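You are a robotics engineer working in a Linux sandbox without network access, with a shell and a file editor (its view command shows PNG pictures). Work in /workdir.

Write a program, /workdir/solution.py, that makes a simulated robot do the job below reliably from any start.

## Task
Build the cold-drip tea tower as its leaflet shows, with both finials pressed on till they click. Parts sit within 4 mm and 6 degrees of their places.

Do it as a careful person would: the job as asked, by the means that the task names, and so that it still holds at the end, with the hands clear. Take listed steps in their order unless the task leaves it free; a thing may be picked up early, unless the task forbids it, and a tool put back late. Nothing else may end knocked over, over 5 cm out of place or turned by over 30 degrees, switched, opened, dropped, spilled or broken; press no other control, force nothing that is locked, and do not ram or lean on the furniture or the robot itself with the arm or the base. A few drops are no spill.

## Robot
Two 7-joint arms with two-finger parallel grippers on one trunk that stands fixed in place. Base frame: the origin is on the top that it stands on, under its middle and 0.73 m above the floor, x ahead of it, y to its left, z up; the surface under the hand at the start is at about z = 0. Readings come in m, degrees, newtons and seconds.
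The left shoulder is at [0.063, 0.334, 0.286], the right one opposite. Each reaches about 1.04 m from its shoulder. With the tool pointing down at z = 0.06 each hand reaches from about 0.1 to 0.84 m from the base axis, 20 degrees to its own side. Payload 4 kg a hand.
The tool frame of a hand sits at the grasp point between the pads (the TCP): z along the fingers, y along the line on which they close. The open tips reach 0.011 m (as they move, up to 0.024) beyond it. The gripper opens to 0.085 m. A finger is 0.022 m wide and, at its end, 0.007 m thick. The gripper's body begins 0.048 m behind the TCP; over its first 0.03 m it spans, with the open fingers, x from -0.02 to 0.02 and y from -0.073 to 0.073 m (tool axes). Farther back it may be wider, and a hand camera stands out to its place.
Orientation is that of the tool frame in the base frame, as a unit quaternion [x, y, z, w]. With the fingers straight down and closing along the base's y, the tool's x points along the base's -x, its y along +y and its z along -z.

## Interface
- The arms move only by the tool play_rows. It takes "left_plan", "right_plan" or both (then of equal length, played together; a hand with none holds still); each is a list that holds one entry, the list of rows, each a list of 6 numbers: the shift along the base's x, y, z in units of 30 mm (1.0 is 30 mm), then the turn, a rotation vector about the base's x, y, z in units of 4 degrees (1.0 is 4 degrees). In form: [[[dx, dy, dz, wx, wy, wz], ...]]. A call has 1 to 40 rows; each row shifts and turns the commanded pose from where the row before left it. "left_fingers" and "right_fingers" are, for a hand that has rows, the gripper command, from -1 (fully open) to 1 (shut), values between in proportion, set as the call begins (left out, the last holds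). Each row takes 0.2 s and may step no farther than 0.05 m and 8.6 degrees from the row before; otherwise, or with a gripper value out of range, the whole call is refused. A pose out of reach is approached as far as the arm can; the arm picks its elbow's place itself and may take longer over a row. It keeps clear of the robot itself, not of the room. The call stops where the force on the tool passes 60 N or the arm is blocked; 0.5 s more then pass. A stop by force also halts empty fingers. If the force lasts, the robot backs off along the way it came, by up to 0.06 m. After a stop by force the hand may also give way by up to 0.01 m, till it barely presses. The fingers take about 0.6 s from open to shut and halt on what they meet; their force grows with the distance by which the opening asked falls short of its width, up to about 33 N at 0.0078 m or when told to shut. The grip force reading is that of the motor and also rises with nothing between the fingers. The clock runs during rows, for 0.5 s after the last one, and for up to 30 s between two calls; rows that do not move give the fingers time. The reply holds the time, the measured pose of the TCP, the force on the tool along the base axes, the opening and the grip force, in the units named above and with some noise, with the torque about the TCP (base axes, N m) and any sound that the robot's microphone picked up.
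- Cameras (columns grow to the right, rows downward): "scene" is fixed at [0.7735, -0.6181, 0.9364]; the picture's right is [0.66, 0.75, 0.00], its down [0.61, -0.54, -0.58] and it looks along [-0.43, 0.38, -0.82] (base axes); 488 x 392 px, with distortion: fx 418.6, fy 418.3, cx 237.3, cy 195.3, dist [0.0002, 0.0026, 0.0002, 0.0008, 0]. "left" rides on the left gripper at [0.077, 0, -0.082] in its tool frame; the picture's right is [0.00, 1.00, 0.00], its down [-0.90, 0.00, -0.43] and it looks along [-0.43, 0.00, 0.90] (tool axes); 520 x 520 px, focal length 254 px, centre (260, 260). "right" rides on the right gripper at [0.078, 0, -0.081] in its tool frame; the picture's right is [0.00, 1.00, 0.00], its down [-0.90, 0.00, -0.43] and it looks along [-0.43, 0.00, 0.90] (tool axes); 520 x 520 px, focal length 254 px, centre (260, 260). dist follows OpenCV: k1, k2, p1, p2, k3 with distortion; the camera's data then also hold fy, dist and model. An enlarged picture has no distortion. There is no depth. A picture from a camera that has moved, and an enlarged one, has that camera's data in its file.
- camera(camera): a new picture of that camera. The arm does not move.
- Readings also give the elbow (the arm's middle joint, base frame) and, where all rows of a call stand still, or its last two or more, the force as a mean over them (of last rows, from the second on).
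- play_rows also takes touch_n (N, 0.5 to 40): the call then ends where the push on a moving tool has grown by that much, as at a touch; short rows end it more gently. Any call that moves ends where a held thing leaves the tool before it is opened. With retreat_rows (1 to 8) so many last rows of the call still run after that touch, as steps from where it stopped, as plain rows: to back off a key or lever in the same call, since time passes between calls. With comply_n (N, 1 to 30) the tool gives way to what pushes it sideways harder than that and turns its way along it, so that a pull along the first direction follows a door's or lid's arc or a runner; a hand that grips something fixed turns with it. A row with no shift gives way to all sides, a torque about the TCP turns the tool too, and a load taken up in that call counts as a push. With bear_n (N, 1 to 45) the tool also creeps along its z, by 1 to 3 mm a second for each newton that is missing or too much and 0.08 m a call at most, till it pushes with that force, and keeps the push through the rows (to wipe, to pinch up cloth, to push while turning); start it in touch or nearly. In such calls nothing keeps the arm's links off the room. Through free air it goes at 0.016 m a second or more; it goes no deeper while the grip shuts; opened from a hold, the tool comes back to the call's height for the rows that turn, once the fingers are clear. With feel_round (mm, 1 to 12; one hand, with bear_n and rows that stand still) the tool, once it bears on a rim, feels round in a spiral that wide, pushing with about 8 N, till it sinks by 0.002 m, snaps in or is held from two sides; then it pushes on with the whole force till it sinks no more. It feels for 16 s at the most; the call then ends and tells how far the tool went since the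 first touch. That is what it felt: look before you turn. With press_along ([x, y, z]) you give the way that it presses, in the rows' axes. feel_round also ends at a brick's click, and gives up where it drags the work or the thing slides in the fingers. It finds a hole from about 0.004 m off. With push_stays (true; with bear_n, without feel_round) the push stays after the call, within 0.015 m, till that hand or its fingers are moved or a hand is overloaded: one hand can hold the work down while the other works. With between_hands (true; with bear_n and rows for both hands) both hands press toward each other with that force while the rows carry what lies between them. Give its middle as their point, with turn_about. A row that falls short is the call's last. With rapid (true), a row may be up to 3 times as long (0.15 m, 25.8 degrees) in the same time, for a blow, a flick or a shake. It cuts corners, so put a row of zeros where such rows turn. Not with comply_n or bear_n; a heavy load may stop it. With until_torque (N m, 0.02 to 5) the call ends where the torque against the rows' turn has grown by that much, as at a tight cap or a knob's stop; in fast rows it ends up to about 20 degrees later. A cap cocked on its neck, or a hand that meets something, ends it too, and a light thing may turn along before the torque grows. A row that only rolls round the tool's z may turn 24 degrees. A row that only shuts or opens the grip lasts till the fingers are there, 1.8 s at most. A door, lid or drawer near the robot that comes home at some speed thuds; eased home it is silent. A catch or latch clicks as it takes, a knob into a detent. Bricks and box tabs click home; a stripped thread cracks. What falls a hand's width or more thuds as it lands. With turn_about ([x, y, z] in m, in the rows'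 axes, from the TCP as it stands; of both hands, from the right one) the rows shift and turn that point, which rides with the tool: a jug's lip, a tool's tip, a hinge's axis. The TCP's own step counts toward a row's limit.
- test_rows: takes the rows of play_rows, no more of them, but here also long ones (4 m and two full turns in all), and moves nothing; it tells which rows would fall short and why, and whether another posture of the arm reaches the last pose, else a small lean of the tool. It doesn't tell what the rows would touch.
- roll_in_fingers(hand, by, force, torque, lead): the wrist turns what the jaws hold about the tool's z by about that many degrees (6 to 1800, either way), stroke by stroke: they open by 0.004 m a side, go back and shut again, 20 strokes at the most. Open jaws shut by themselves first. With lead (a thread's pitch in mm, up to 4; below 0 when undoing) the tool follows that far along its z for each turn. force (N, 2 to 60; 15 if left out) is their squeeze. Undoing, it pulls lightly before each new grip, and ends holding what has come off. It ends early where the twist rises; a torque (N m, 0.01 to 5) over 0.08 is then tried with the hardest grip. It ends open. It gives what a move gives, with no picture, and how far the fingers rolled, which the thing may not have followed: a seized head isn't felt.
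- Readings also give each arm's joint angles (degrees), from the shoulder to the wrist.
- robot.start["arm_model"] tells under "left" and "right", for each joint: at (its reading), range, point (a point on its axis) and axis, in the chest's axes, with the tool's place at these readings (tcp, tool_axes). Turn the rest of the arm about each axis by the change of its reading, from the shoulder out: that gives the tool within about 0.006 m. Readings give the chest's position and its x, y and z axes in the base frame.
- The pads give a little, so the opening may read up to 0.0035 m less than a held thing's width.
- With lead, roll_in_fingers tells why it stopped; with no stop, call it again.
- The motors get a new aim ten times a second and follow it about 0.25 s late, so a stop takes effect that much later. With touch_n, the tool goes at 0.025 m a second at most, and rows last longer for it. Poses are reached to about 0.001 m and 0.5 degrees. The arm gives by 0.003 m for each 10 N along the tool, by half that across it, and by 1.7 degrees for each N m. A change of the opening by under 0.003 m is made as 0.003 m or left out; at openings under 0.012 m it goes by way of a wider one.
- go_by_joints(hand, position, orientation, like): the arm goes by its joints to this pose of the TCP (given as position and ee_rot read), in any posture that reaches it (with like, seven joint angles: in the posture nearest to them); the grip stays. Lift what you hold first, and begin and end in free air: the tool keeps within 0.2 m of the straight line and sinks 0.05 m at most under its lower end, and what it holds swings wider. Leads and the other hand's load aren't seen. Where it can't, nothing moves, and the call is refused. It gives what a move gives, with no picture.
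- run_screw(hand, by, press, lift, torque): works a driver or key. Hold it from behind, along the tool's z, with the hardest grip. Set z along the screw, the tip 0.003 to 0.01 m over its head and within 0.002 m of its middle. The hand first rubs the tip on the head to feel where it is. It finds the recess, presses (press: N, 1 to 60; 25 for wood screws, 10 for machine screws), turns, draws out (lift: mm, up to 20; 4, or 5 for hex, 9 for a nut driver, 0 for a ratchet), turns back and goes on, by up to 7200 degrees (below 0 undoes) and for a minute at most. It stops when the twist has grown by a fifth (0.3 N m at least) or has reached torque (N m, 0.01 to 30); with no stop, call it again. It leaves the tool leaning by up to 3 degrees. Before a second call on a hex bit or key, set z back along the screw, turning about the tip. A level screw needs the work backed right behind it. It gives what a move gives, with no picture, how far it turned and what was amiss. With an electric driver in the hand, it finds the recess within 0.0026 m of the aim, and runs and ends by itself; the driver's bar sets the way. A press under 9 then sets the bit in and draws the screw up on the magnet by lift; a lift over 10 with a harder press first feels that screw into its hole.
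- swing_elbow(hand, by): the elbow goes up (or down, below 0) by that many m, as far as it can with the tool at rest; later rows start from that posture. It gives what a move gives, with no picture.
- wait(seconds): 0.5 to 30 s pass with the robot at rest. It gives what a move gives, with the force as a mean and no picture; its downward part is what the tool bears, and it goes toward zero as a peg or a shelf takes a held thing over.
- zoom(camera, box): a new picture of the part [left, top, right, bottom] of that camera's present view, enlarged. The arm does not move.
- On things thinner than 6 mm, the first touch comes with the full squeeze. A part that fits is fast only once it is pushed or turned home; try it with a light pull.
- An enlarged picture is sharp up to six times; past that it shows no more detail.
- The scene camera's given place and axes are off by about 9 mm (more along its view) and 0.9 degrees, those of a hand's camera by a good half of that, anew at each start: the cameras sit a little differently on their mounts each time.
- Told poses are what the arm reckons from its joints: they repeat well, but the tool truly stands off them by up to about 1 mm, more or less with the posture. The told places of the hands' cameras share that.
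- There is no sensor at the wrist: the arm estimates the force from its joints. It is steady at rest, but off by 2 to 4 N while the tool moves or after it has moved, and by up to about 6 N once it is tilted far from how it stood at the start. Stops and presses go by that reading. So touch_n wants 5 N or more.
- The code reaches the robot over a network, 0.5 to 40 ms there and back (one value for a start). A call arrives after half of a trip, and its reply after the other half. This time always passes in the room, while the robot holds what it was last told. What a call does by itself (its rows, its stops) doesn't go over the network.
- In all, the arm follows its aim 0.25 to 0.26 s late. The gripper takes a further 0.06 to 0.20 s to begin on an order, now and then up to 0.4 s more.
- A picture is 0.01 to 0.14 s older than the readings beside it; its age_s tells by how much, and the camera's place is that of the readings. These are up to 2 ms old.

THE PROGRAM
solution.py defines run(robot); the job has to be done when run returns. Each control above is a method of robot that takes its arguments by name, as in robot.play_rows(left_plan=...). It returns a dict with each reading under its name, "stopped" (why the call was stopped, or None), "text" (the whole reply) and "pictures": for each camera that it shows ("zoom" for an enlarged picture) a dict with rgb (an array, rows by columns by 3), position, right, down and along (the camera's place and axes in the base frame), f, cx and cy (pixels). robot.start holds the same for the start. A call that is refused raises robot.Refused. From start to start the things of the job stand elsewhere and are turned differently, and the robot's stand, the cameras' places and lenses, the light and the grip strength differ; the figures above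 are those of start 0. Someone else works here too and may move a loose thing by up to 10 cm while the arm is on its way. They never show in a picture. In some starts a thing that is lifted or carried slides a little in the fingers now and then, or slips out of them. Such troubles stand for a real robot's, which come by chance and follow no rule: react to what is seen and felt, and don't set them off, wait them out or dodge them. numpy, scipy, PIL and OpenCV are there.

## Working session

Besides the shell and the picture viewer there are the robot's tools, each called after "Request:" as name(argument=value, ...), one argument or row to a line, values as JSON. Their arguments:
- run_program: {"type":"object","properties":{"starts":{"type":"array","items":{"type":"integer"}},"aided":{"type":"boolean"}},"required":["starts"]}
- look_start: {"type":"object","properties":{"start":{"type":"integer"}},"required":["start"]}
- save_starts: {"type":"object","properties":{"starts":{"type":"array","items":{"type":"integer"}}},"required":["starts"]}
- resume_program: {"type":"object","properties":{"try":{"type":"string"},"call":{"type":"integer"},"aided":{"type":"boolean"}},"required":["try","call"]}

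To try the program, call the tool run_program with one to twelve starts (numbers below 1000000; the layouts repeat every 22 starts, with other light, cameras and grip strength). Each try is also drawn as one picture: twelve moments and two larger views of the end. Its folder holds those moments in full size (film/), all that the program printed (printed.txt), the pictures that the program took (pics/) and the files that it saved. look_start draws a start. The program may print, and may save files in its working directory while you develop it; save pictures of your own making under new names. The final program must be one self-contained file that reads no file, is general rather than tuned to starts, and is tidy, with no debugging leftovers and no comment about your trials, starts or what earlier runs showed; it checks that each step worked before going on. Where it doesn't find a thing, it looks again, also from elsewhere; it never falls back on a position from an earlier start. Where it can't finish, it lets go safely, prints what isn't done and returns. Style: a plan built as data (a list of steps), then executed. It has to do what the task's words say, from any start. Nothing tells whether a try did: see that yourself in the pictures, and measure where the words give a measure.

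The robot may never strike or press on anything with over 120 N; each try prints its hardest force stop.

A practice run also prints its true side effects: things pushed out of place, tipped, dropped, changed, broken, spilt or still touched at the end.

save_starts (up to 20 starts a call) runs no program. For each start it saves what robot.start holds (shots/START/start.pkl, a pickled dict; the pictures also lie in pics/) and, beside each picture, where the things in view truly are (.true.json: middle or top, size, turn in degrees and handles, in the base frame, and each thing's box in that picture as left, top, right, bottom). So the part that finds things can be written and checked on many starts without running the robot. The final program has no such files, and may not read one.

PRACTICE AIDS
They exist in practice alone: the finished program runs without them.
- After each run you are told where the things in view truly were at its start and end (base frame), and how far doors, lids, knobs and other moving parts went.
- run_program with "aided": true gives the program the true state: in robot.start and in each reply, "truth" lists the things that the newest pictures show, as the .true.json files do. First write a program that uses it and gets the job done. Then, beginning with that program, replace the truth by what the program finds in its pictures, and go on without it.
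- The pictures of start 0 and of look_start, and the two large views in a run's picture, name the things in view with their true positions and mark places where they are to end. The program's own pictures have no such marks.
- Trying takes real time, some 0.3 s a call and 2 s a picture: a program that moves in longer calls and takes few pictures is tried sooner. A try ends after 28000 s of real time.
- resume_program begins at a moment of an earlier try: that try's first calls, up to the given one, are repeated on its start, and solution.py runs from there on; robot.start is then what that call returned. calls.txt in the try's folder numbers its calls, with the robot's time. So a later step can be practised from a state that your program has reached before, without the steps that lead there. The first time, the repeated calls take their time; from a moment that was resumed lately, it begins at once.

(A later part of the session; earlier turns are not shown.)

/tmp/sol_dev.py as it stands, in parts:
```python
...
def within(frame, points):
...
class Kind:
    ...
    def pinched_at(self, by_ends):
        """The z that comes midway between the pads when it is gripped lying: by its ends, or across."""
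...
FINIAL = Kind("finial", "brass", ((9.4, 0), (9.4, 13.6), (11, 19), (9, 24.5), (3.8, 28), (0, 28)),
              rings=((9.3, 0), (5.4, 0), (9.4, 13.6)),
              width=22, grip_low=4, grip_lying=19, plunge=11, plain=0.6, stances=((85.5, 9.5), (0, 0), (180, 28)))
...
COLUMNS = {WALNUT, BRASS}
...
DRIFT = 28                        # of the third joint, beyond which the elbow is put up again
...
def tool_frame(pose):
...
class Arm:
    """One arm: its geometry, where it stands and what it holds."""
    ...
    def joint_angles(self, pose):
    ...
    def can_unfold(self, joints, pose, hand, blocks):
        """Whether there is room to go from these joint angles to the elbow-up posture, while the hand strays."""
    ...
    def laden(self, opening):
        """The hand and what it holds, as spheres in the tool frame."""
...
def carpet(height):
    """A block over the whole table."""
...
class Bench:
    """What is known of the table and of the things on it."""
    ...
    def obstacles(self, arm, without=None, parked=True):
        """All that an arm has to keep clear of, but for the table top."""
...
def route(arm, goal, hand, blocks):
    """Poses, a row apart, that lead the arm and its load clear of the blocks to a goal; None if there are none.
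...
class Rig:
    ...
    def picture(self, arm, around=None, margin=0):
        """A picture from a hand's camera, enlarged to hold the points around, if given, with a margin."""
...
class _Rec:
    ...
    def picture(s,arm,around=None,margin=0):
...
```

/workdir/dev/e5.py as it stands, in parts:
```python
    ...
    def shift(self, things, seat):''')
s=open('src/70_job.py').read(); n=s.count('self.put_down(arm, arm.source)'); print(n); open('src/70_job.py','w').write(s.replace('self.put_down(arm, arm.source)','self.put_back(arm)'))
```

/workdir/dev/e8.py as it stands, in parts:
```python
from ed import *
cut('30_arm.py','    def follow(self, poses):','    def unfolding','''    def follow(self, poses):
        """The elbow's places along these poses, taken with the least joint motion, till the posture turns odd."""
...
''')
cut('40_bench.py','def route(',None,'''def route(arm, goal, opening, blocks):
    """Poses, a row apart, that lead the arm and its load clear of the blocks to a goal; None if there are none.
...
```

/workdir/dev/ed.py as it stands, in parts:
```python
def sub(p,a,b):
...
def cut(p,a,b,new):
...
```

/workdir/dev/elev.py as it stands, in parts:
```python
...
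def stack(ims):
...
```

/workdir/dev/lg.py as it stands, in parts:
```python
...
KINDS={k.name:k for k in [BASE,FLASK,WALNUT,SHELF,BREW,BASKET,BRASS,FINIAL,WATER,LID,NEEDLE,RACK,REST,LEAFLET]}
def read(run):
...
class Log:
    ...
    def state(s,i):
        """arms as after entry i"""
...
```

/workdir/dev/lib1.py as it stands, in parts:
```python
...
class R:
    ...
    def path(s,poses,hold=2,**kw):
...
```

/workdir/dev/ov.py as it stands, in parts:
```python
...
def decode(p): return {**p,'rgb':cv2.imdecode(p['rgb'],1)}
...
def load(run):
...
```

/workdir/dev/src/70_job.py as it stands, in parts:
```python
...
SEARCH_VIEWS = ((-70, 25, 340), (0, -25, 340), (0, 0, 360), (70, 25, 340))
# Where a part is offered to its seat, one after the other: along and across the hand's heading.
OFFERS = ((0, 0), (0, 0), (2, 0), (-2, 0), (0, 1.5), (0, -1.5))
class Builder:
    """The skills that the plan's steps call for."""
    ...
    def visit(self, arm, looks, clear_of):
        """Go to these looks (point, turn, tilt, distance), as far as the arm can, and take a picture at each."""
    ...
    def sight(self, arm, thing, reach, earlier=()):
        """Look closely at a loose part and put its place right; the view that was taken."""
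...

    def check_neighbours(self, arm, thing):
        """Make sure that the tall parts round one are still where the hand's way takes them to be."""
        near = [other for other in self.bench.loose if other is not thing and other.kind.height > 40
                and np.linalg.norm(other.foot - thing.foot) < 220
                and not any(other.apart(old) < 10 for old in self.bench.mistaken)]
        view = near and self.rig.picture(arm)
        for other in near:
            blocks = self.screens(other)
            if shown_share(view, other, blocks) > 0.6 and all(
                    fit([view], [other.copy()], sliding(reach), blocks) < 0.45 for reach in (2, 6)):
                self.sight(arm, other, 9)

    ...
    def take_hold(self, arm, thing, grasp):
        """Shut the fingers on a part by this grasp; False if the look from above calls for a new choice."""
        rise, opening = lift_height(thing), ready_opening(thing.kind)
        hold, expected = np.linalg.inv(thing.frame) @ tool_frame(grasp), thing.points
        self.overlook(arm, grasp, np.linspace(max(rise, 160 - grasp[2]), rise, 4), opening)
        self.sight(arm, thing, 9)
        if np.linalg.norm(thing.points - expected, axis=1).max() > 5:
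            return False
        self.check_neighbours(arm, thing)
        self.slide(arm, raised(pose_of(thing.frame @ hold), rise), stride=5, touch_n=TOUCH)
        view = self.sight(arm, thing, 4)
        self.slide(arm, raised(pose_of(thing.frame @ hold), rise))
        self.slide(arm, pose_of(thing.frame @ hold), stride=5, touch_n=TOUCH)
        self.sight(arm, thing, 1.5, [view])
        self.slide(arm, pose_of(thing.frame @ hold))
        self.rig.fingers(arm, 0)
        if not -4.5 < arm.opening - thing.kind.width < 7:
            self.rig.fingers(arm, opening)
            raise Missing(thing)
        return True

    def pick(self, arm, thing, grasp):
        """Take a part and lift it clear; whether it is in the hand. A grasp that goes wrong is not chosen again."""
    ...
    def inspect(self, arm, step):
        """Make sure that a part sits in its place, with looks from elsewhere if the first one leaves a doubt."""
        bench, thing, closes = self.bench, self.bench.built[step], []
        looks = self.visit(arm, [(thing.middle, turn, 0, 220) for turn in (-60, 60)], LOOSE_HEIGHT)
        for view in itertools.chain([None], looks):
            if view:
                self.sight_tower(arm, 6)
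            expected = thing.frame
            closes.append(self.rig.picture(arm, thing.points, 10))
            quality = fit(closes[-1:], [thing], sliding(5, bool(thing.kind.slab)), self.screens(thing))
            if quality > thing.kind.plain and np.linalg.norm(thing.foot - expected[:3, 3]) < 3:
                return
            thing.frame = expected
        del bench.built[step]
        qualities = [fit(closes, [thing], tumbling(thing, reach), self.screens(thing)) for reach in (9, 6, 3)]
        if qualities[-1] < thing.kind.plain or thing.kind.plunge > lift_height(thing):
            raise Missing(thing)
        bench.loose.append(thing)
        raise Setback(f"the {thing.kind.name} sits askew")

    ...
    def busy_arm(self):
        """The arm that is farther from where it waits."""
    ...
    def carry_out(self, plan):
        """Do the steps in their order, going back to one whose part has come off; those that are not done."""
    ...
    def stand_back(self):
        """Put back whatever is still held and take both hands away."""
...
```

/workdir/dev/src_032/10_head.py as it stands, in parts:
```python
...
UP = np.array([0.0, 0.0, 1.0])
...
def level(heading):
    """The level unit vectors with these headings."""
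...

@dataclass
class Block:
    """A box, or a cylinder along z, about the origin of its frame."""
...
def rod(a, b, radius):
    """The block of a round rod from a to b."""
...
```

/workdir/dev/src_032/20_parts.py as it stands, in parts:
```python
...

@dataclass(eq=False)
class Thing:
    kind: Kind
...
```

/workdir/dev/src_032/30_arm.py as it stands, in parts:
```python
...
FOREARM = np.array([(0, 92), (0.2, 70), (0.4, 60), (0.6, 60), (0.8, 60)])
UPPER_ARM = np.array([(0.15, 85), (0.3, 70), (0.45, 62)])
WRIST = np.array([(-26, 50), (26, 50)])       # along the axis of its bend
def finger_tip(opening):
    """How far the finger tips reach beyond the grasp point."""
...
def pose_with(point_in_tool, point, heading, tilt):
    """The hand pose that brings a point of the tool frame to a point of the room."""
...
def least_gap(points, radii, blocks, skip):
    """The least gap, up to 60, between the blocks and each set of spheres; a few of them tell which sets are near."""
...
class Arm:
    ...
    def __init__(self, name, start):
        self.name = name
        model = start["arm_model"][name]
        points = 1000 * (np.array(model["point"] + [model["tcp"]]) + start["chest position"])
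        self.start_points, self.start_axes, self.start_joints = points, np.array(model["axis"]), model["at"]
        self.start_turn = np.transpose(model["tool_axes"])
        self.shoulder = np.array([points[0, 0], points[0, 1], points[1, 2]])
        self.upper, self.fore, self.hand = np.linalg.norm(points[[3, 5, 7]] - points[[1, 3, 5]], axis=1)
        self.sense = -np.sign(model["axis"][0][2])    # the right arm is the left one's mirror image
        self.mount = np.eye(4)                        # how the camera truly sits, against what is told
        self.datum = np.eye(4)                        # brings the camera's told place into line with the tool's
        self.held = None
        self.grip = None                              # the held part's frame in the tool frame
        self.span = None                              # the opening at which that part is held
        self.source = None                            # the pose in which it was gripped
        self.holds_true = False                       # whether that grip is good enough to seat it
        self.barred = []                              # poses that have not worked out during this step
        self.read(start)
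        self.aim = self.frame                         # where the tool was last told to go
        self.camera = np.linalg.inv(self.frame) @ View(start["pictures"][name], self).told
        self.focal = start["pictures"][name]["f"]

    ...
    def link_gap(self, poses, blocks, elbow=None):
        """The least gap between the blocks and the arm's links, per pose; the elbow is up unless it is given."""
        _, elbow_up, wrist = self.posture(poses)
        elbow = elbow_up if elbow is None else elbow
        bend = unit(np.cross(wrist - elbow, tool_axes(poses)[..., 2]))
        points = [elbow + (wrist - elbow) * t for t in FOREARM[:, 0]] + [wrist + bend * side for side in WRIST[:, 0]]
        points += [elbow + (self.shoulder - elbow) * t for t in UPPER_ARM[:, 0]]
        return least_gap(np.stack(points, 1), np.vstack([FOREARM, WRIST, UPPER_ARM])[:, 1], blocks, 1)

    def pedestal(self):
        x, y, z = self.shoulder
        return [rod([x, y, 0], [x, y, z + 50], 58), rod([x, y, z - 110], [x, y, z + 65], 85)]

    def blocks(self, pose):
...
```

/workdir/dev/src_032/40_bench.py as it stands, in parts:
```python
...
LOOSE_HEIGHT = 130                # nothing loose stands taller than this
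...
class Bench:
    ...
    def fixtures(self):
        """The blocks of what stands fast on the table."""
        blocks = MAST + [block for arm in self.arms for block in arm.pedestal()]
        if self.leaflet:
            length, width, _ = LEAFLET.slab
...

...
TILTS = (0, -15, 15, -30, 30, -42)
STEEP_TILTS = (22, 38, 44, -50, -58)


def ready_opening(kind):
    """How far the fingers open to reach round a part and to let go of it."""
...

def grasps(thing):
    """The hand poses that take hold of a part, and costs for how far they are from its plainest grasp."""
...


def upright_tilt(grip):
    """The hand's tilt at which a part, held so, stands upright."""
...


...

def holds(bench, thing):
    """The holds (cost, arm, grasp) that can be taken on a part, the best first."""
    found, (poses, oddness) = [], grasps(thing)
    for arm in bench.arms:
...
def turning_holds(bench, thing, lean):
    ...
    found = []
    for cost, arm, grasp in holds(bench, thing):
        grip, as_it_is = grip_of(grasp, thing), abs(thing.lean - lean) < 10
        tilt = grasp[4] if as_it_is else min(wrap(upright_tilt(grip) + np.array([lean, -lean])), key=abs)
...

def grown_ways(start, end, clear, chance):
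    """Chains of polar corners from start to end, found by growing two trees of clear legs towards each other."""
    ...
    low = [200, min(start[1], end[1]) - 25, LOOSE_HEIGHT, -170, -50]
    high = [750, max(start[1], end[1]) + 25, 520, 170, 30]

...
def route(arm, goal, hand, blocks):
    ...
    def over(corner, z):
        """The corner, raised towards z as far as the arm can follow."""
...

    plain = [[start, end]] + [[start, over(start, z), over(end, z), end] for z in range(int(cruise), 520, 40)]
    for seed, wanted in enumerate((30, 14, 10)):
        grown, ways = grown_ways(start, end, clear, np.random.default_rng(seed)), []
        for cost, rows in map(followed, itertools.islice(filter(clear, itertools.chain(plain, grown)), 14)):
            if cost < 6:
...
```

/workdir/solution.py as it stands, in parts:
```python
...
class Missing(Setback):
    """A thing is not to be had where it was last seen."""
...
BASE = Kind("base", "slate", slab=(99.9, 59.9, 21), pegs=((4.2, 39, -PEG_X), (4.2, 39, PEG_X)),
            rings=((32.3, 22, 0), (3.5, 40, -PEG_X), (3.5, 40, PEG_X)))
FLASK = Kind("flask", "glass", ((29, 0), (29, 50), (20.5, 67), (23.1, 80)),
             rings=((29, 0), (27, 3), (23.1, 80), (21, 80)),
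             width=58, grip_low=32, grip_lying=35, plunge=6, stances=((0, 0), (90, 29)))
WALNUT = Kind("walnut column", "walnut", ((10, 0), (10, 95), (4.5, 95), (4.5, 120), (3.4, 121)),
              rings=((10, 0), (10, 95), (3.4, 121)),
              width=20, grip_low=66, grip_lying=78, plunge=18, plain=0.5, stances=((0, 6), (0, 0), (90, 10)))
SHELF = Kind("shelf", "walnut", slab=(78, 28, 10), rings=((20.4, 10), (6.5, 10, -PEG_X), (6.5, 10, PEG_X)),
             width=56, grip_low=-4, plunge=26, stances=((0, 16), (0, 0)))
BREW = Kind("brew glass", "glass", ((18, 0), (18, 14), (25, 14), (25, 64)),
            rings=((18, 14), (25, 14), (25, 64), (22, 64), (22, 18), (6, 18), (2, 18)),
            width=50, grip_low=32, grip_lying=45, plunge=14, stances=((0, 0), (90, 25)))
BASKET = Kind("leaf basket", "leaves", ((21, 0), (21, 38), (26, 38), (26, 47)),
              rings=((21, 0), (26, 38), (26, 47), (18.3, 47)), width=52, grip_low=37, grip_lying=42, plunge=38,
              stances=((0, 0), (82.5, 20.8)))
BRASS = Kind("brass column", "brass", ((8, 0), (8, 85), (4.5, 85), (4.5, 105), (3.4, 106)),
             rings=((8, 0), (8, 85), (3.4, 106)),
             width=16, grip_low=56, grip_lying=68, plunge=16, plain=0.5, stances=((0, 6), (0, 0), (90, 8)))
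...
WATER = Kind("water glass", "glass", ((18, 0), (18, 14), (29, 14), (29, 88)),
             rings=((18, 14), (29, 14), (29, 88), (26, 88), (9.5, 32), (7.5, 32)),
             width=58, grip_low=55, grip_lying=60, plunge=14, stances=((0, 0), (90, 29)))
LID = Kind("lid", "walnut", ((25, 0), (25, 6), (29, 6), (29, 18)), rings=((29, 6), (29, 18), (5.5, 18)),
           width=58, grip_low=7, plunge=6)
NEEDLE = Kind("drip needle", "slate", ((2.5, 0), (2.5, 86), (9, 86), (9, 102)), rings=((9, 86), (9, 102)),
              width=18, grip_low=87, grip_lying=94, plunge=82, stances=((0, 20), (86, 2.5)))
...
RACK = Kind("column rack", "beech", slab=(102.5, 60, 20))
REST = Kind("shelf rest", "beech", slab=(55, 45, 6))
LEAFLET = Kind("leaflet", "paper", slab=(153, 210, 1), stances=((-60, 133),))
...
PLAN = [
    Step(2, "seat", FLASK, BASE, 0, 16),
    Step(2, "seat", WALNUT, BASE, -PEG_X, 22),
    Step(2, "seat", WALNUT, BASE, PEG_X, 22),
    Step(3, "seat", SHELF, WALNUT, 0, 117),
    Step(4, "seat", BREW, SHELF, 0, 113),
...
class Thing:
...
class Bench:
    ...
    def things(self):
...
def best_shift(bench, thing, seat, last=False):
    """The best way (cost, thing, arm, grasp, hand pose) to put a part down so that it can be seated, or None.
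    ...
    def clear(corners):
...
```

View /workdir/dev/a.png

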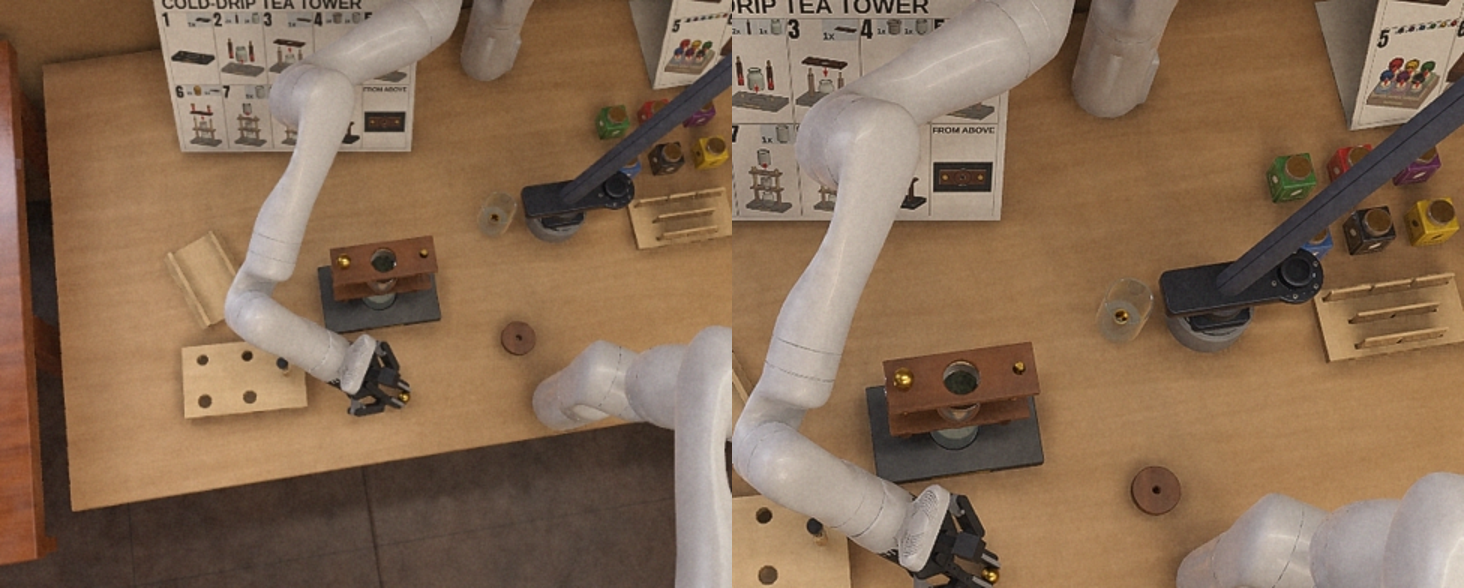

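```bash
cd /workdir/dev; grep -ln "pedestal()" *.py; cat ed.py; cat > /tmp/e.py <<'E'
import sys; sys.path.insert(0,'/workdir/dev')
from ed import *
sub('10_head.py','@dataclass\nclass Block:','@dataclass(eq=False)\nclass Block:')
sub('30_arm.py','UPPER_ARM = np.array([(0.15, 85), (0.3, 70), (0.45, 62)])','UPPER_ARM = np.array([(0.15, 85), (0.3, 70), (0.45, 62), (0.6, 74), (0.72, 80)])')
sub('30_arm.py','''        self.upper, self.fore,''','''        self.pedestal = [rod(self.shoulder * [1, 1, 0], self.shoulder + UP * 50, 58),
                         rod(self.shoulder - UP * 110, self.shoulder + UP * 65, 85)]
        self.upper, self.fore,''')
sub('30_arm.py','''        return least_gap(np.stack(points, 1), np.vstack([FOREARM, WRIST, UPPER_ARM])[:, 1], blocks, 1)

    def pedestal(self):
        x, y, z = self.shoulder
        return [rod([x, y, 0], [x, y, z + 50], 58), rod([x, y, z - 110], [x, y, z + 65], 85)]
''','''        blocks = [block for block in blocks if block not in self.pedestal]
        return least_gap(np.stack(points, 1), np.vstack([FOREARM, WRIST, UPPER_ARM])[:, 1], blocks, 1)
''')
sub('40_bench.py','arm.pedestal()]','arm.pedestal]')
sub('40_bench.py','''STEEP_TILTS = (22, 38, 44, -50, -58)
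''','''STEEP_TILTS = (22, 38, 44, -50, -58)
# Grasps for a part in a corner: the tilt, and how far from the middle of the pads it is pinched.
EDGE_PINCHES = ((0, -6), (0, 6), (10, -6), (-10, 6), (20, -3), (-20, 3))
''')
cut('40_bench.py','def grasps(thing):','def upright_tilt','''def grasps(thing, cornered):
    """The hand poses that take hold of a part, and costs for how far they are from its plainest grasp."""
    kind, tip = thing.kind, finger_tip(thing.kind.width)
    turns = (0, 180) if kind.slab or thing.lying else range(0, 360, 15)
    if kind is FINIAL and thing.lying:          # it can also be gripped askew, or by its ends
        turns = range(0, 360, 10) if cornered else (*turns, -20, 20, 160, 200, 90, 270)
    pinches = [(tilt, np.clip(tilt / 7.5, -4, 4)) for tilt in (TILTS if thing.upright else TILTS + STEEP_TILTS)]
    lower_down = (0, 26, 52) if thing.lying and kind in COLUMNS else (0,)
    poses, costs = [], []
    for turn, (tilt, aside), down in itertools.product(turns, EDGE_PINCHES if cornered else pinches, lower_down):
        cosine, sine = np.cos(np.radians(tilt)), np.sin(np.radians(tilt))
        side_drop, askew = 11 * abs(sine) - aside * sine, abs(level(thing.heading + turn + 90) @ thing.axis)
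        if thing.upright:
            depth = 6
            point = thing.foot + thing.axis * (kind.grip_low + depth * cosine + side_drop)
            costs.append((tilt / 20) ** 2 + 10 * askew)
        else:
            point = thing.foot + thing.axis * (kind.pinched_at(askew > 0.4) - down)
            depth = min((min(point[2], kind.width / 2) - (4 if thing.tumbled else 2) - side_drop) / cosine, 15)
            costs.append((tilt / 50) ** 2 + askew + down / 10 + 4 * (0.4 < askew < 0.9))
        poses.append(pose_with([aside, 0, tip - depth], point, thing.heading + turn, tilt))
    return np.array(poses), np.array(costs)


''')
sub('40_bench.py','''def holds(bench, thing):''','''def holds(bench, thing, cornered=False):''')
sub('40_bench.py','''[], grasps(thing)''','''[], grasps(thing, cornered)''')
sub('40_bench.py','''    for cost, arm, grasp in holds(bench, thing):
        grip, as_it_is''','''    for cost, arm, grasp in holds(bench, thing) or holds(bench, thing, cornered=True):
        grip, as_it_is''')
sub('70_job.py','-4.5 < arm.opening - thing.kind.width < 7','-4.5 < arm.opening - thing.kind.width < 11')
sub('70_job.py','''    def check_neighbours(''','''    def examine(self, thing):
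        """Look closely at a loose part from several sides and put its place right."""
        arm = self.busy_arm()
        looks = self.visit(arm, [(thing.middle, *wish) for wish in CLOSE_VIEWS], LOOSE_HEIGHT)
        self.sight(arm, thing, 9, [self.rig.picture(arm, thing.points, 13) for _ in looks][:-1])

    def check_neighbours(''')
sub('70_job.py','''# Where a part is offered''','''CLOSE_VIEWS = ((-60, 0, 220), (60, 0, 220))
# Where a part is offered''')
sub('70_job.py','[(thing.middle, turn, 0, 220) for turn in (-60, 60)]','[(thing.middle, *wish) for wish in CLOSE_VIEWS]')
E
python3 /tmp/e.py; grep -n "def shift" -A14 src/70_job.py
```

```text
t3.py
def sub(p,a,b):
    p='/workdir/dev/src/'+p.removesuffix('.py')+'.py'; s=open(p).read(); assert s.count(a)==1,(p,a,s.count(a)); open(p,'w').write(s.replace(a,b))
def cut(p,a,b,new):
    p='/workdir/dev/src/'+p.removesuffix('.py')+'.py'; s=open(p).read(); assert s.count(a)==1,(p,a,s.count(a)); i=s.index(a); j=s.index(b,i) if b else len(s); open(p,'w').write(s[:i]+new+s[j:])
313:    def shift(self, things, seat):
314-        """Stand up or move one of these parts, none of which can be brought to the seat as it is."""
315-        ways = list(filter(None, (best_shift(self.bench, thing, seat) for thing in things)))
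316-        if not ways:
317-            for arm in self.rig.arms:
318-                arm.barred.clear()
319-            raise Missing(things[0], "cannot be reached")
320-        _, thing, arm, grasp, pose = min(ways, key=lambda way: way[0])
321-        if self.pick(arm, thing, grasp):
322-            self.put_down(arm, pose)
323-            self.bench.used_spots.append(thing.middle * [1, 1, 0])
324-
325-    def fetch(self, step):
326-        """Get the part of a step into a hand that can seat it."""
327-        for _ in range(8):
```

```bash
cd /workdir/dev; cat > /tmp/e.py <<'E'
import sys; sys.path.insert(0,'/workdir/dev')
from ed import *
cut('70_job.py','''        ways = list(filter(None, (best_shift''','''        if self.pick(arm, thing, grasp):
            self.put_down''','''        ways = [best_shift(self.bench, thing, seat) for thing in things]
        if not any(ways):
            for arm in self.rig.arms:
                arm.barred.clear()
            self.examine(things[0])
            ways = [best_shift(self.bench, things[0], seat)]
        if not any(ways):
            raise Missing(things[0], "cannot be reached")
        _, thing, arm, grasp, pose = min(filter(None, ways), key=lambda way: way[0])
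''')
E
python3 /tmp/e.py; cat > res.py <<'E'
"""res.py RUN ENTRY [hookfile]: build a solution that goes on from the mark at this log entry; prints the call number."""
from lg import *
import base64,subprocess
run,at=sys.argv[1],int(sys.argv[2]); L=Log(run); n,kw,_=L.log[at]; assert n=='mark'
cams={}
for i,(m,k,r) in enumerate(L.log[:at]):
    if m=='view': cams[L.log[i-1][1]['camera']]=(k['datum'],k['camera'])
st={k:v for k,v in L.st.items()}
st['pictures']={h:{**p,'rgb':np.zeros((2,2,3),np.uint8)} for h,p in st['pictures'].items()}
pressed=sum('heard: snap' in r['text'] for _,_,r in L.log[:at] if isinstance(r,dict))
blob=base64.b64encode(pickle.dumps((st,kw,cams,pressed))).decode()
calls=sum(m not in('mark','view','fit','setback') for m,_,_ in L.log[:at])
subprocess.run(['./mk.sh'])
open('/workdir/solution.py','a').write(f'''
import base64
_st,_kw,_cams,_pressed=_pk.loads(base64.b64decode("{blob}"))
def _run(robot):
    now=robot.start; robot.start=_st
    B=Builder(robot); b=B.bench
    if 'left_position' not in now: now=robot.wait(seconds=0.5)
    for a in B.rig.arms:
        a.read(now); a.aim=a.frame; a.mount=_kw['mounts'][a.name]; a.datum,a.camera=_cams[a.name]
    K={{k.name:k for k in [BASE,FLASK,WALNUT,SHELF,BREW,BASKET,BRASS,FINIAL,WATER,LID,NEEDLE,RACK,REST]}}
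    th=[Thing(K[k],f) for k,f in _kw['things']]; nb=_kw['nbuilt']
    b.edge=_kw['edge']; b.leaflet=Thing(LEAFLET,_kw['leaflet']); b.base=th[0]
    seats=[s for s in PLAN if s.action=='seat']
    b.built=dict(zip(seats,th[1:1+nb])); b.holders=[t for t in th[1+nb:] if t.kind in(RACK,REST)]; b.loose=[t for t in th[1+nb:] if t.kind not in(RACK,REST)]
    B.pressed=[s for s in PLAN if s.action=='press'][:_pressed]; B.rig.snaps=_pressed
    _go(B,[s for s in PLAN if s not in b.built and s not in B.pressed])
def _go(B,plan):
    print('left',[str(s) for s in B.carry_out(plan[:2])]); B.stand_back()
'''+(open(sys.argv[3]).read() if len(sys.argv)>3 else ''))
print('call',calls,[r['time'] for _,_,r in L.log[:at] if isinstance(r,dict) and 'time' in r][-1])
E
python3 lg.py 034_start233 1345 1380 | grep -v "   fit" | cut -c1-150; cat layouts.py | head -8
```

```text
1348 zoom right [209, 223, 295, 309]
1351 play r 2 {'fingers': 1.0} t875 [319.8  65.4 306.   59.7  -0.1] o0.0 f [-2.  1. -1.] q3 -4  
1352 play r 1  t876 [320.2  64.4 282.1  60.3  -0. ] o0.0 f [-1.  0. -1.] q3 -4  
1353 play r 20 {'touch_n': 18} t880 [320.8  65.9 274.6  60.3  -0.5] o0.0 f [-1.  1.  2.] q3 -5 stopped in row 16 (right hand): the force on the t ['he
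1354 play r 2  t880 [320.3  64.1 306.4  59.7   0.4] o0.0 f [-1.  0. -2.] q3 -5  
1355 ## seat panel 6: seat the finial (second)
1356 ## shift 
1357 !! {'text': 'the finial cannot be reached', 'where': ['seat', 'fetch', 'shift']}
1358 ## recover the finial cannot be reached
1359 ## search 
1360 play r 12 {'fingers': -1.0} t884 [398.4 144.6 264.9 -19.7  15.5] o85.3 f [-2. -0.  0.] q3 8  
1361 camera right 
1363 play r 16 {'fingers': -1.0} t888 [311.   34.4 282.2  55.4 -15.1] o85.3 f [ 1.  1. -1.] q3 -4  
1364 camera right 
1366 play r 4 {'fingers': -1.0} t889 [356.1  98.3 276.7  55.4   0.3] o85.3 f [-1.  1. -2.] q3 -1  
1367 camera right 
1369 play r 12 {'fingers': -1.0} t892 [383.7 154.5 264.8 130.5  14.9] o85.3 f [ 0. -2. -1.] q3 -12  
1370 camera right 
1372 ## seat panel 6: seat the finial (second)
1373 ## shift 
1374 !! {'text': 'the finial cannot be reached', 'where': ['seat', 'fetch', 'shift']}
1375 ## recover the finial cannot be reached
1376 ## search 
1377 play r 22 {'fingers': -1.0} t900 [403.4 141.5 264.7 -20.4  15.1] o85.3 f [-2.  1. -0.] q3 3  
1378 camera right 
import json,pickle,glob,numpy as np,time
src=''.join(open(f).read() for f in sorted(glob.glob('/workdir/dev/'+__import__('os').environ.get('SRC','src')+'/[1-7]*.py')))
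exec(compile(src,'src','exec'))
NAMES={'tower base':BASE,'drip flask':FLASK,'walnut column':WALNUT,'brass column':BRASS,'tower shelf':SHELF,'short brew glass':BREW,'leaf basket':BASKET,'tall water glass':WATER,'tank lid':LID,'drip needle':NEEDLE,'tower finial':FINIAL}
def thing_of(t):
    k=NAMES[t['name']]; c=np.array(t['centre'])*1000.
    f=frame_at(c,t['yaw']+180,t['tilt']) if t['tilt']>30 else frame_at(c,t['yaw'])
    f[:3,3]=c-f[:3,2]*k.height/2
```

```bash
cd /workdir/dev; python3 res.py 034_start233 1355; grep -n " 880\.[0-9] s" ../runs/034_start233/calls.txt
```

```text
2169 solution.py
call 483 880.5
483:483 880.5 s play_rows
```

Request:
resume_program(
  try="034_start233",
  call=483,
)

```text
start 233: the program ran to its end; ended at 1026 s after 77 calls; force stops 0; side effects: none; picture: runs/036_start233/film.png
truly, at the start (base frame, m): tower base middle [0.38, 0.069, 0.02], turned 6.0 degrees; drip flask middle [0.318, 0.255, 0.04], turned 170.0 degrees; walnut column middle [0.618, 0.29, 0.067], turned 172.0 degrees; brass column middle [0.608, 0.221, 0.059], turned 172.0 degrees; tower shelf middle [0.587, 0.082, 0.021], turned -171.0 degrees; walnut column middle [0.544, 0.301, 0.067], turned 172.0 degrees; brass column middle [0.534, 0.232, 0.059], turned 172.0 degrees; tower shelf middle [0.602, -0.007, 0.021], turned -171.0 degrees; short brew glass middle [-0.069, 0.118, 0.032], turned -124.0 degrees; leaf basket middle [0.213, 0.116, 0.024], turned 175.0 degrees; tall water glass middle [0.231, -0.102, 0.044], turned -77.0 degrees; tank lid middle [0.142, 0.199, 0.009], turned 157.0 degrees; drip needle middle [0.475, 0.276, 0.071], turned 172.0 degrees; tower finial middle [0.152, 0.323, 0.011], turned -164.0 degrees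; tower finial middle [0.388, 0.319, 0.011], turned 97.0 degrees; leaflet middle [0.59, -0.191, 0.133], turned -179.0 degrees
truly, at the end (base frame, m): tower base middle [0.38, 0.069, 0.02], turned 6.0 degrees; drip flask middle [0.38, 0.069, 0.056], turned 160.0 degrees; walnut column middle [0.44, 0.075, 0.083], turned 141.0 degrees; brass column middle [0.321, 0.064, 0.18], turned -168.0 degrees; tower shelf middle [0.38, 0.07, 0.217], turned -174.0 degrees; walnut column middle [0.321, 0.064, 0.083], turned 160.0 degrees; brass column middle [0.44, 0.076, 0.18], turned -132.0 degrees; tower shelf middle [0.381, 0.07, 0.122], turned -174.0 degrees; short brew glass middle [0.381, 0.071, 0.145], turned -147.0 degrees; leaf basket middle [0.381, 0.071, 0.163], turned -179.0 degrees; tall water glass middle [0.231, -0.102, 0.044], turned -77.0 degrees; tank lid middle [0.142, 0.199, 0.009], turned 157.0 degrees; drip needle middle [0.475, 0.276, 0.071], turned 172.0 degrees; tower finial middle [0.44, 0.076, 0.236], turned 159.0 degrees; tower finial middle [0.321, 0.064, 0.236], turned 46.0 degrees; leaflet middle [0.59, -0.191, 0.133], turned -179.0 degrees
panel 6: seat the finial (second): no clear path for the right hand
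left []
t 1025.6 real 143
```

```bash
cd /workdir/dev; python3 lg.py 036_start233 0 330 | grep -v "   fit\|zoom\|camera" | cut -c1-130 | head -60
```

```text
0 ## seat panel 6: seat the finial (second)
1 ## shift 
2 ## pick 
3 play r 12 {'fingers': 0.06} t888 [388.1 157.  159.4 102.5  10. ] o40.0 f [-1. -1. -0.] q3 -10  
41 play r 17 {'touch_n': 8} t894 [388.7 156.4  77.7 101.6  10.2] o40.0 f [-1.  1. -0.] q3 -10  
45 play r 1  t894 [387.9 156.1  78.1 102.2  10.1] o40.0 f [-2.  0. -0.] q3 -10  
46 play r 11 {'touch_n': 8} t897 [388.  156.1  27.  102.   10.2] o40.0 f [-2. -1. -1.] q3 -9  
50 play r 1  t898 [388.1 156.3  27.5 102.   10.1] o40.0 f [-2. -1. -1.] q3 -9  
51 play r 1 {'fingers': 1.0} t899 [387.9 156.2  27.6 102.   10.1] o30.7 f [-2. -1. -0.] q3 -9  
52 play r 6  t901 [388.1 156.1  77.5 101.6   9.9] o30.7 f [ 0.  0. -2.] q3 -10  
53 ## put_down 
54 play r 19  t906 [274.9 287.7  76.3 120.2   9.9] o30.7 f [-1. -1. -2.] q3 -12  
55 ## lower 
56 play r 18 {'touch_n': 8} t910 [275.4 288.3  27.9 120.1   9.9] o30.7 f [-2. -1.  1.] q3 -12 stopped in row 18 (right hand): the 
57 wait r 0 {'seconds': 1} t911 [275.4 288.2  27.9 120.1   9.9] o30.7 f [-2. -0.  1.] q3 -12  
58 ## let_go 
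59 play r 1 {'fingers': 0.06} t912 [275.4 288.2  27.8 120.1   9.9] o40.3 f [-2. -1.  1.] q3 -12  
60 play r 5  t914 [275.5 287.9  67.9 120.1   9.9] o40.3 f [-0. -1.  0.] q3 -12  
61 ## shift 
62 ## pick 
63 play r 12 {'fingers': 0.06} t919 [268.1 274.9 134.9  53.8 -34. ] o40.3 f [ 0.  2. -1.] q3 19  
64 go_b r 0  t922 [268.1 275.1 135.   53.7 -33.6] o40.3 f [-0.  1.  0.] q3 1  
65 play r 5 {'fingers': 0.06} t923 [267.3 273.2 169.9  41.7 -41.7] o40.3 f [ 1.  2. -1.] q3 24  
66 go_b r 0  t925 [266.9 273.3 170.   41.7 -41.5] o40.3 f [ 1.  2. -2.] q3 0  
67 play r 3 {'fingers': 0.06} t927 [265.8 271.9 159.9  30.2 -49.9] o40.3 f [-0.  2. -4.] q3 14  
101 ## shift 
102 ## pick 
103 play r 2 {'fingers': 0.06} t931 [267.  267.7 160.4  31.1 -49.9] o40.3 f [-0.  1. -3.] q3 14  
140 !! {'text': 'no clear path for the right hand', 'where': ['seat', 'fetch', 'shift', 'pick', 'take_hold', 'slide', 'check_links
141 ## recover no clear path for the right hand
142 play r 25  t938 [ 428.2 -237.6  429.8   14.3   -0.4] o40.3 f [-1. -0. -1.] q3 -21  
143 ## search 
144 ## seat panel 6: seat the finial (second)
145 ## shift 
146 ## pick 
147 play r 37 {'fingers': 0.06} t948 [271.  267.8 103.4 231.   44.3] o40.3 f [ 0.  2. -3.] q3 -46  
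183 play r 6 {'touch_n': 8} t952 [271.4 265.3  76.3 231.4  44.1] o40.3 f [ 0.  3. -2.] q3 -44  
187 play r 1  t953 [271.5 265.6  76.8 231.4  44.2] o40.3 f [ 0.  3. -2.] q3 -44  
188 play r 10 {'touch_n': 8} t955 [271.3 266.1  26.7 231.4  44.2] o40.3 f [ 0.  2. -2.] q3 -43  
192 play r 1  t956 [272.3 265.6  26.9 231.9  43.8] o40.3 f [-1.  2. -2.] q3 -43  
193 play r 1 {'fingers': 1.0} t957 [272.2 265.5  27.  231.9  43.7] o20.8 f [-1.  2. -2.] q3 -43  
194 play r 6  t959 [271.8 265.4  76.8 232.   43.9] o20.8 f [ 1.  1. -4.] q3 -44  
195 ## put_down 
196 play r 19  t965 [325.4 271.8 173.2 159.8 -31.1] o20.8 f [-1.  2. -3.] q3 -64  
197 go_b r 0  t968 [325.5 271.6 173.1 160.  -31.1] o20.8 f [-2. -1. -2.] q3 -0  
198 play r 4  t970 [332.9 272.3  90.1 150.1 -41.5] o20.8 f [-0. -0. -1.] q3 -5  
199 ## lower 
200 play r 22 {'touch_n': 8} t975 [333.3 273.   30.8 150.2 -41.6] o20.8 f [-3. -3.  4.] q3 -5  
201 ## let_go 
202 play r 1 {'fingers': 0.06} t976 [333.3 273.   30.8 150.1 -41.5] o39.7 f [-2. -1. -2.] q3 -5  
203 play r 6  t978 [333.5 272.6  76.6 150.  -41.4] o39.7 f [-2.  2. -3.] q3 -5  
204 ## pick 
205 play r 15 {'fingers': 0.06} t982 [320.8 280.6 160.9  59.9  -0.2] o39.7 f [-0.  1. -0.] q3 36  
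206 go_b r 0  t984 [321.  280.2 161.2  59.9  -0.1] o39.7 f [-1.  1. -0.] q3 -0  
242 play r 15 {'touch_n': 8} t989 [319.4 280.5  88.8  59.9  -0.1] o39.7 f [-2.  1. -1.] q3 -0  
246 play r 1  t990 [319.4 280.5  89.3  59.9  -0.1] o39.7 f [-2.  1. -1.] q3 -0  
247 play r 13 {'touch_n': 8} t993 [319.5 280.6  27.9  60.4   0. ] o39.7 f [-1. -0. -1.] q3 -1  
251 play r 1  t994 [319.5 280.7  28.3  60.4  -0.2] o39.7 f [-1. -0. -1.] q3 -1  
252 play r 1 {'fingers': 1.0} t995 [319.4 280.7  28.3  60.4  -0.2] o21.7 f [-1.  0. -1.] q3 -1  
253 play r 7  t997 [319.  280.3  87.5  60.4  -0.2] o21.7 f [-0.  1. -2.] q3 -1  
```

```bash
cd /workdir/dev; cat > t61.py <<'E'
from lg import *
import sys,collections
stat=collections.defaultdict(lambda:[0,0,0,0]); sh=[]
for g in sys.argv[1:]:
  for d in sorted(glob.glob('/workdir/runs/'+g)):
    run=d.split('/')[-1]; L=Log(run)
    held=None; pos={}; mark=None; path=[]
    for i,(n,kw,r) in enumerate(L.log):
        if n=='mark':
            edge=kw['edge']
            if mark=='put_down' and path and held and 'finial' in held[1]:
                P=np.vstack(path); sh.append((run[4:],round(np.linalg.norm((P[-1]-P[0])[:2])),round(P[:,2].max()),len(P),round(-within(edge,P)[:,1].max())))
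            held=kw['held'][0] if kw['held'] else None; mark=kw['name']; path=[]
        if isinstance(r,dict) and 'left_position' in r:
            if held and n=='play_rows' and held[0]+'_plan' in kw and mark in('put_down','line_up'):
                P=pos[held[0]]+30*np.cumsum(np.array(kw[held[0]+'_plan'][0])[:,:3],0); path.append(P)
                out=-within(edge,P)[:,1]; s=stat[held[1],mark]; s[0]+=len(P); s[1]+=(out<100).sum(); s[2]+=(out<50).sum(); s[3]+=(out<0).sum()
            pos={h:1000*np.array(r[h+'_position']) for h in('left','right')}
for k,v in stat.items(): print(k,[int(x) for x in v])
A=np.array([s[1:] for s in sh]); print(len(A)); print(np.percentile(A,[10,25,50,75,90,100],axis=0).round())
print([s for s in sh if s[4]<60])
E
python3 t61.py '032*' '033*' '034*'
```

```text
('flask', 'line_up') [852, 52, 29, 21]
('walnut column', 'line_up') [1828, 380, 13, 0]
('shelf', 'line_up') [1629, 16, 0, 0]
('brew glass', 'line_up') [775, 30, 0, 0]
('leaf basket', 'line_up') [638, 36, 0, 0]
('brass column', 'line_up') [1576, 92, 0, 0]
('finial', 'put_down') [2366, 441, 34, 0]
('finial', 'line_up') [1360, 176, 15, 0]
('water glass', 'line_up') [858, 2, 0, 0]
('lid', 'line_up') [848, 48, 4, 0]
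('drip needle', 'line_up') [616, 29, 0, 0]
('brass column', 'put_down') [3, 0, 0, 0]
('water glass', 'put_down') [52, 0, 0, 0]
('walnut column', 'put_down') [2, 2, 0, 0]
87
[[ 17.  85.  15.  57.]
 [ 40.  96.  18.  76.]
 [ 79. 183.  28. 106.]
 [171. 293.  36. 157.]
 [254. 340.  39. 251.]
 [408. 492.  48. 517.]]
[('start142', 92, 174, 39, 53), ('start142', 256, 174, 17, 44), ('start144', 160, 174, 21, 59), ('start145', 153, 438, 40, 57), ('start154', 26, 85, 15, 39), ('start154', 78, 174, 22, 56), ('start158', 26, 88, 13, 57), ('start159', 238, 374, 37, 7), ('start160', 408, 214, 38, 56), ('start225', 237, 374, 37, 11), ('start225', 215, 310, 48, 27), ('start233', 153, 438, 40, 59), ('start233', 55, 76, 17, 55)]
```

```bash
cd /workdir/dev; cat > t62.py <<'E'
from lg import *
import sys,os
fn='/workdir/dev/routes.pkl'
if not os.path.exists(fn):
  C=[]
  for g in ('032*','033*','034*'):
    for d in sorted(glob.glob('/workdir/runs/'+g)):
      run=d.split('/')[-1]; L=Log(run)
      marks=[i for i,(n,kw,r) in enumerate(L.log) if n=='mark']
      for i,j in zip(marks,marks[1:]):
        kw=L.log[i][1]
        if kw['name']=='put_down' and L.log[j][1]['name']=='lower':
            h=kw['held'][0][0]; L.state(j); goal=L.arms[h].pose; r=L.state(i)
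            C.append((run,i,L.st,{k:v for k,v in r.items() if k!='pictures'},kw,goal))
  pickle.dump(C,open(fn,'wb'))
C=pickle.load(open(fn,'rb')); out=[]
for run,i,st,r,kw,goal in C:
    arms={h:Arm(h,st) for h in('left','right')}
    for a in arms.values(): a.read(r)
    b=Bench(list(arms.values())); b.edge=kw['edge']; b.leaflet=Thing(LEAFLET,kw['leaflet']); th=[Thing(KINDS[k],f) for k,f in kw['things']]; b.base=th[0]; b.loose=th[1:]
    h,k,f=kw['held'][0]; a=arms[h]; a.held=Thing(KINDS[k],f); a.grip=np.linalg.inv(a.frame)@f
    blocks=b.obstacles(a,parked=False)+[carpet(0)]; t=time.time(); P=[]; legs=0
    for _ in range(4):
        hand=a.laden(a.opening)
        if abs(a.joints[2])>(DRIFT if not legs else 3) and a.can_unfold(a.joints,a.pose,hand,blocks): a.joints=a.joint_angles(a.pose)
        rows=route(a,goal,hand,blocks)
        if rows is None: P=None; break
        P.append(rows); legs+=1
        if np.allclose(tool_frame(rows[-1]),tool_frame(goal),atol=.01): break
        a.frame=tool_frame(rows[-1]); a.joints=a.joint_angles(rows[-1])
    if P is None: print(run,i,'none'); continue
    P=np.vstack(P); out.append((P[:,2].max(),len(P),P[:,2].sum()/100,-within(b.edge,P[:,:3])[:,1].max(),legs,time.time()-t))
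    if len(sys.argv)>1 and out[-1][0]>260: print(run,i,h,P[0].round(),goal.round(),np.round(out[-1]))
np.set_printoptions(suppress=True); print(len(out)); print(np.percentile(out,[0,10,25,50,75,90,100],axis=0).round(1)); print(np.mean(out,0).round(2))
E
time python3 t62.py v
```

```text
032_start140 710 left [270. 218.  76. -90.  44.] [447. 293.  90. 240. -41.] [338.  23.  44.  87.   1.   0.]
032_start145 705 right [167. 324.  77.  -4.  44.] [295. 240.  91. 180. -41.] [438.  40. 105.  58.   1.   0.]
032_start145 877 right [390. 308.  78. -63.  22.] [375. 231.  83. 150. -63.] [271.  44.  84.  69.   2.   0.]
032_start147 882 left [ 332.   60.   77. -130.   44.] [ 133. -152.   90.  210.  -41.] [317.  22.  43.  99.   2.   0.]
033_start149 715 right [118. 114.  77.  39.  44.] [294. 273.  91. 150. -41.] [270.  32.  58.  98.   2.   0.]
033_start149 1023 right [ 45. 143.  76.  16.  44.] [333. 272.  93. 150. -41.] [306.  38.  81.  88.   2.   0.]
033_start151 805 right [119. 146.  77. -73.  44.] [135. 161.  90. 180. -41.] [336.  39.  82. 167.   1.   0.]
033_start153 714 left [ 425.  252.   77. -106.   44.] [433. 107.  90.  60. -42.] [293.  33.  61. 132.   1.   0.]
033_start153 887 left [ -49.  278.   79. -129.   30.] [200. -41.  79. 210.  30.] [341.  31.  57. 106.   1.   1.]
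033_start154 1142 left [ 293. -176.  328.  -71.  -15.] [ 360. -381.  138.  -60.  -15.] [498.  52. 196. 117.   1.   0.]
033_start155 973 right [173. 130.  76. 128.   0.] [324. 278.  76. -30.  -0.] [294.  38.  92. 106.   1.   0.]
034_start156 892 left [110.  84.  78. -34.  30.] [ 138. -160.   86.  180.  -55.] [322.  38.  73. 299.   1.   0.]
034_start159 716 left [309. 280.  77.  79.  44.] [472. 108.  90.  60. -41.] [374.  37.  93.   7.   1.   0.]
034_start159 967 right [167. 244.  78.   6.  15.] [ 82. 119.  78. 150.  15.] [492.  48. 140. 137.   2.   3.]
034_start160 994 right [269. 271.  76. 209.  44.] [333. 273.  91. 150. -41.] [338.  24.  53. 101.   1.   2.]
034_start161 717 left [126. -19.  77.  37.  44.] [176. -80.  90. 180. -41.] [403.  37.  90. 263.   1.   2.]
034_start215 719 right [116. 112.  77.  41.  44.] [292. 272.  89. 150. -41.] [269.  29.  50.  94.   2.   0.]
034_start215 1082 right [ 43. 144.  78.  27.  38.] [334. 272.  88. 150. -47.] [262.  32.  55.  83.   2.   0.]
034_start215 1090 right [333. 272.  92. 150. -47.] [ 42. 143.  77.  27.  38.] [306.  33.  74. 106.   1.   0.]
034_start215 1151 right [ 42. 140.  77. 194. -42.] [ 94. 128.  89.  30.  44.] [344.  42.  98. 243.   2.   0.]
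034_start219 720 left [ 425.  252.   77. -106.   44.] [432. 107.  90.  60. -42.] [293.  33.  61. 128.   1.   0.]
034_start219 893 left [ -49.  277.   78. -129.   30.] [199. -39.  78. 210.  30.] [341.  31.  57. 112.   1.   1.]
034_start225 743 left [311. 280.  76.  78.  44.] [472. 107.  90.  60. -41.] [374.  37.  93.  11.   1.   0.]
034_start225 971 right [161. 241.  78. 226.  30.] [375. 271.  86. 150. -55.] [310.  48.  99.  27.   2.  11.]
034_start233 1059 right [306. 272. 149.  30. -47.] [292. 276.  79. -29.  38.] [306.  19.  39. 108.   1.   0.]
034_start241 778 left [ 459.  308.   79. -125.   30.] [495.  88.  86. 210. -55.] [316.  24.  46.  76.   2.   0.]
034_start241 1023 left [ -50.  278.   79. -129.   30.] [199. -40.  79. 210.  30.] [341.  31.  57. 106.   1.   1.]
87
[[ 76.1   2.    1.6   6.7   1.    0. ]
 [ 84.6  13.   10.8  57.1   1.    0. ]
 [115.1  17.5  20.5  77.    1.    0.1]
 [184.1  27.   44.1 106.1   1.    0.2]
 [293.   38.   64.9 148.3   2.    0.4]
 [340.5  40.   86.6 239.4   2.    1.8]
 [498.1  53.  196.5 516.4   3.   11.1]]
[210.02  27.25  47.17 133.42   1.51   0.64]
real	1m0.006s
user	0m58.323s
sys	0m0.628s
```

```bash
cd /workdir/dev; rm -rf src_036; cp -r src src_036; cat > /tmp/e.py <<'E'
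import sys; sys.path.insert(0,'/workdir/dev')
from ed import *
sub('40_bench.py','def grown_ways(start, end, clear, chance):','def grown_ways(start, end, ceiling, clear, chance):')
sub('40_bench.py','+ 25, 520, 170, 30]','+ 25, ceiling, 170, 30]')
sub('40_bench.py','''    plain = [[start, end]] + [[start, over(start, z), over(end, z), end] for z in range(int(cruise), 520, 40)]
    for seed, wanted in enumerate((30, 14, 10)):
        grown, ways = grown_ways(start, end, clear, np.random.default_rng(seed)), []
''','''    low = [(24, max(cruise, *ends[:, 2]) + 50)] * bool(arm.held)
    for seed, (wanted, ceiling) in enumerate(low + [(30, 520), (14, 520), (10, 520)]):
        plain = [[start, end]] + [[start, over(start, z), over(end, z), end] for z in np.arange(cruise, ceiling, 40)]
        grown, ways = grown_ways(start, end, ceiling, clear, np.random.default_rng(seed)), []
''')
E
python3 /tmp/e.py; time python3 t62.py v
```

```text
033_start154 1142 left [ 293. -176.  328.  -71.  -15.] [ 360. -381.  138.  -60.  -15.] [377.  51. 160. 109.   1.   1.]
033_start155 973 right [173. 130.  76. 128.   0.] [324. 278.  76. -30.  -0.] [294.  38.  92. 106.   1.   2.]
034_start225 971 right [161. 241.  78. 226.  30.] [375. 271.  86. 150. -55.] [311.  57. 127.  37.   2.  10.]
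87
[[ 76.1   2.    1.6  34.6   1.    0. ]
 [ 84.6  13.   10.8  57.1   1.    0. ]
 [ 95.3  17.5  16.   78.3   1.    0.1]
 [174.   31.   36.6 106.1   1.    0.2]
 [204.2  39.   62.3 148.3   2.    0.7]
 [218.6  49.2  86.7 238.7   2.    1.7]
 [377.   70.  160.2 519.3   3.    9.6]]
[160.45  30.13  44.23 133.04   1.53   0.7 ]
real	1m2.009s
user	1m1.200s
sys	0m0.096s
```

```bash
cd /workdir/dev; sed -i 's/low = \[(24, /low = [(30, /' src/40_bench.py; python3 t62.py v | tail -14; cat fk.sh; grep -n "fit_held\|def sight\|examine" fake.py
```

```text
033_start154 1142 left [ 293. -176.  328.  -71.  -15.] [ 360. -381.  138.  -60.  -15.] [366.  35. 105. 245.   1.   1.]
034_start159 967 right [167. 244.  78.   6.  15.] [ 82. 119.  78. 150.  15.] [318.  43.  97. 118.   2.   7.]
87
[[ 76.1   2.    1.6  34.6   1.    0. ]
 [ 84.6  13.   10.8  56.5   1.    0. ]
 [ 95.3  17.5  16.   75.9   1.    0.1]
 [174.   31.   36.8 106.5   1.    0.2]
 [204.8  39.5  63.  159.2   2.    0.8]
 [218.4  47.   78.7 237.1   2.    1.8]
 [365.6  98.  168.3 519.3   4.    7.4]]
[159.36  30.26  43.39 134.11   1.56   0.71]
#!/bin/bash
# fk.sh from to
export OMP_NUM_THREADS=1 OPENBLAS_NUM_THREADS=1; cd /workdir/dev
timeout ${T:-570} python fake.py $(seq $1 2 $2) > o1.txt 2>&1 &  timeout ${T:-570} python fake.py $(seq $(($1+1)) 2 $2) > o2.txt 2>&1; wait
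cat o1.txt o2.txt | uniq | sed "s/panel 6: seat the//; s/'fin://g; s/'//g" | cut -c1-150 | awk '/^[0-9]+ ok/{n++; if(p)print; p=0; next}{print; p=($0 !~ /^[0-9]+ LEFT/)}END{print n" ok"}'
40:    def sight(s,*a): pass
42:    def sight_tower(s,*a): return [0]
46:layouts.fit=layouts.fit_held=lambda *a:1
```

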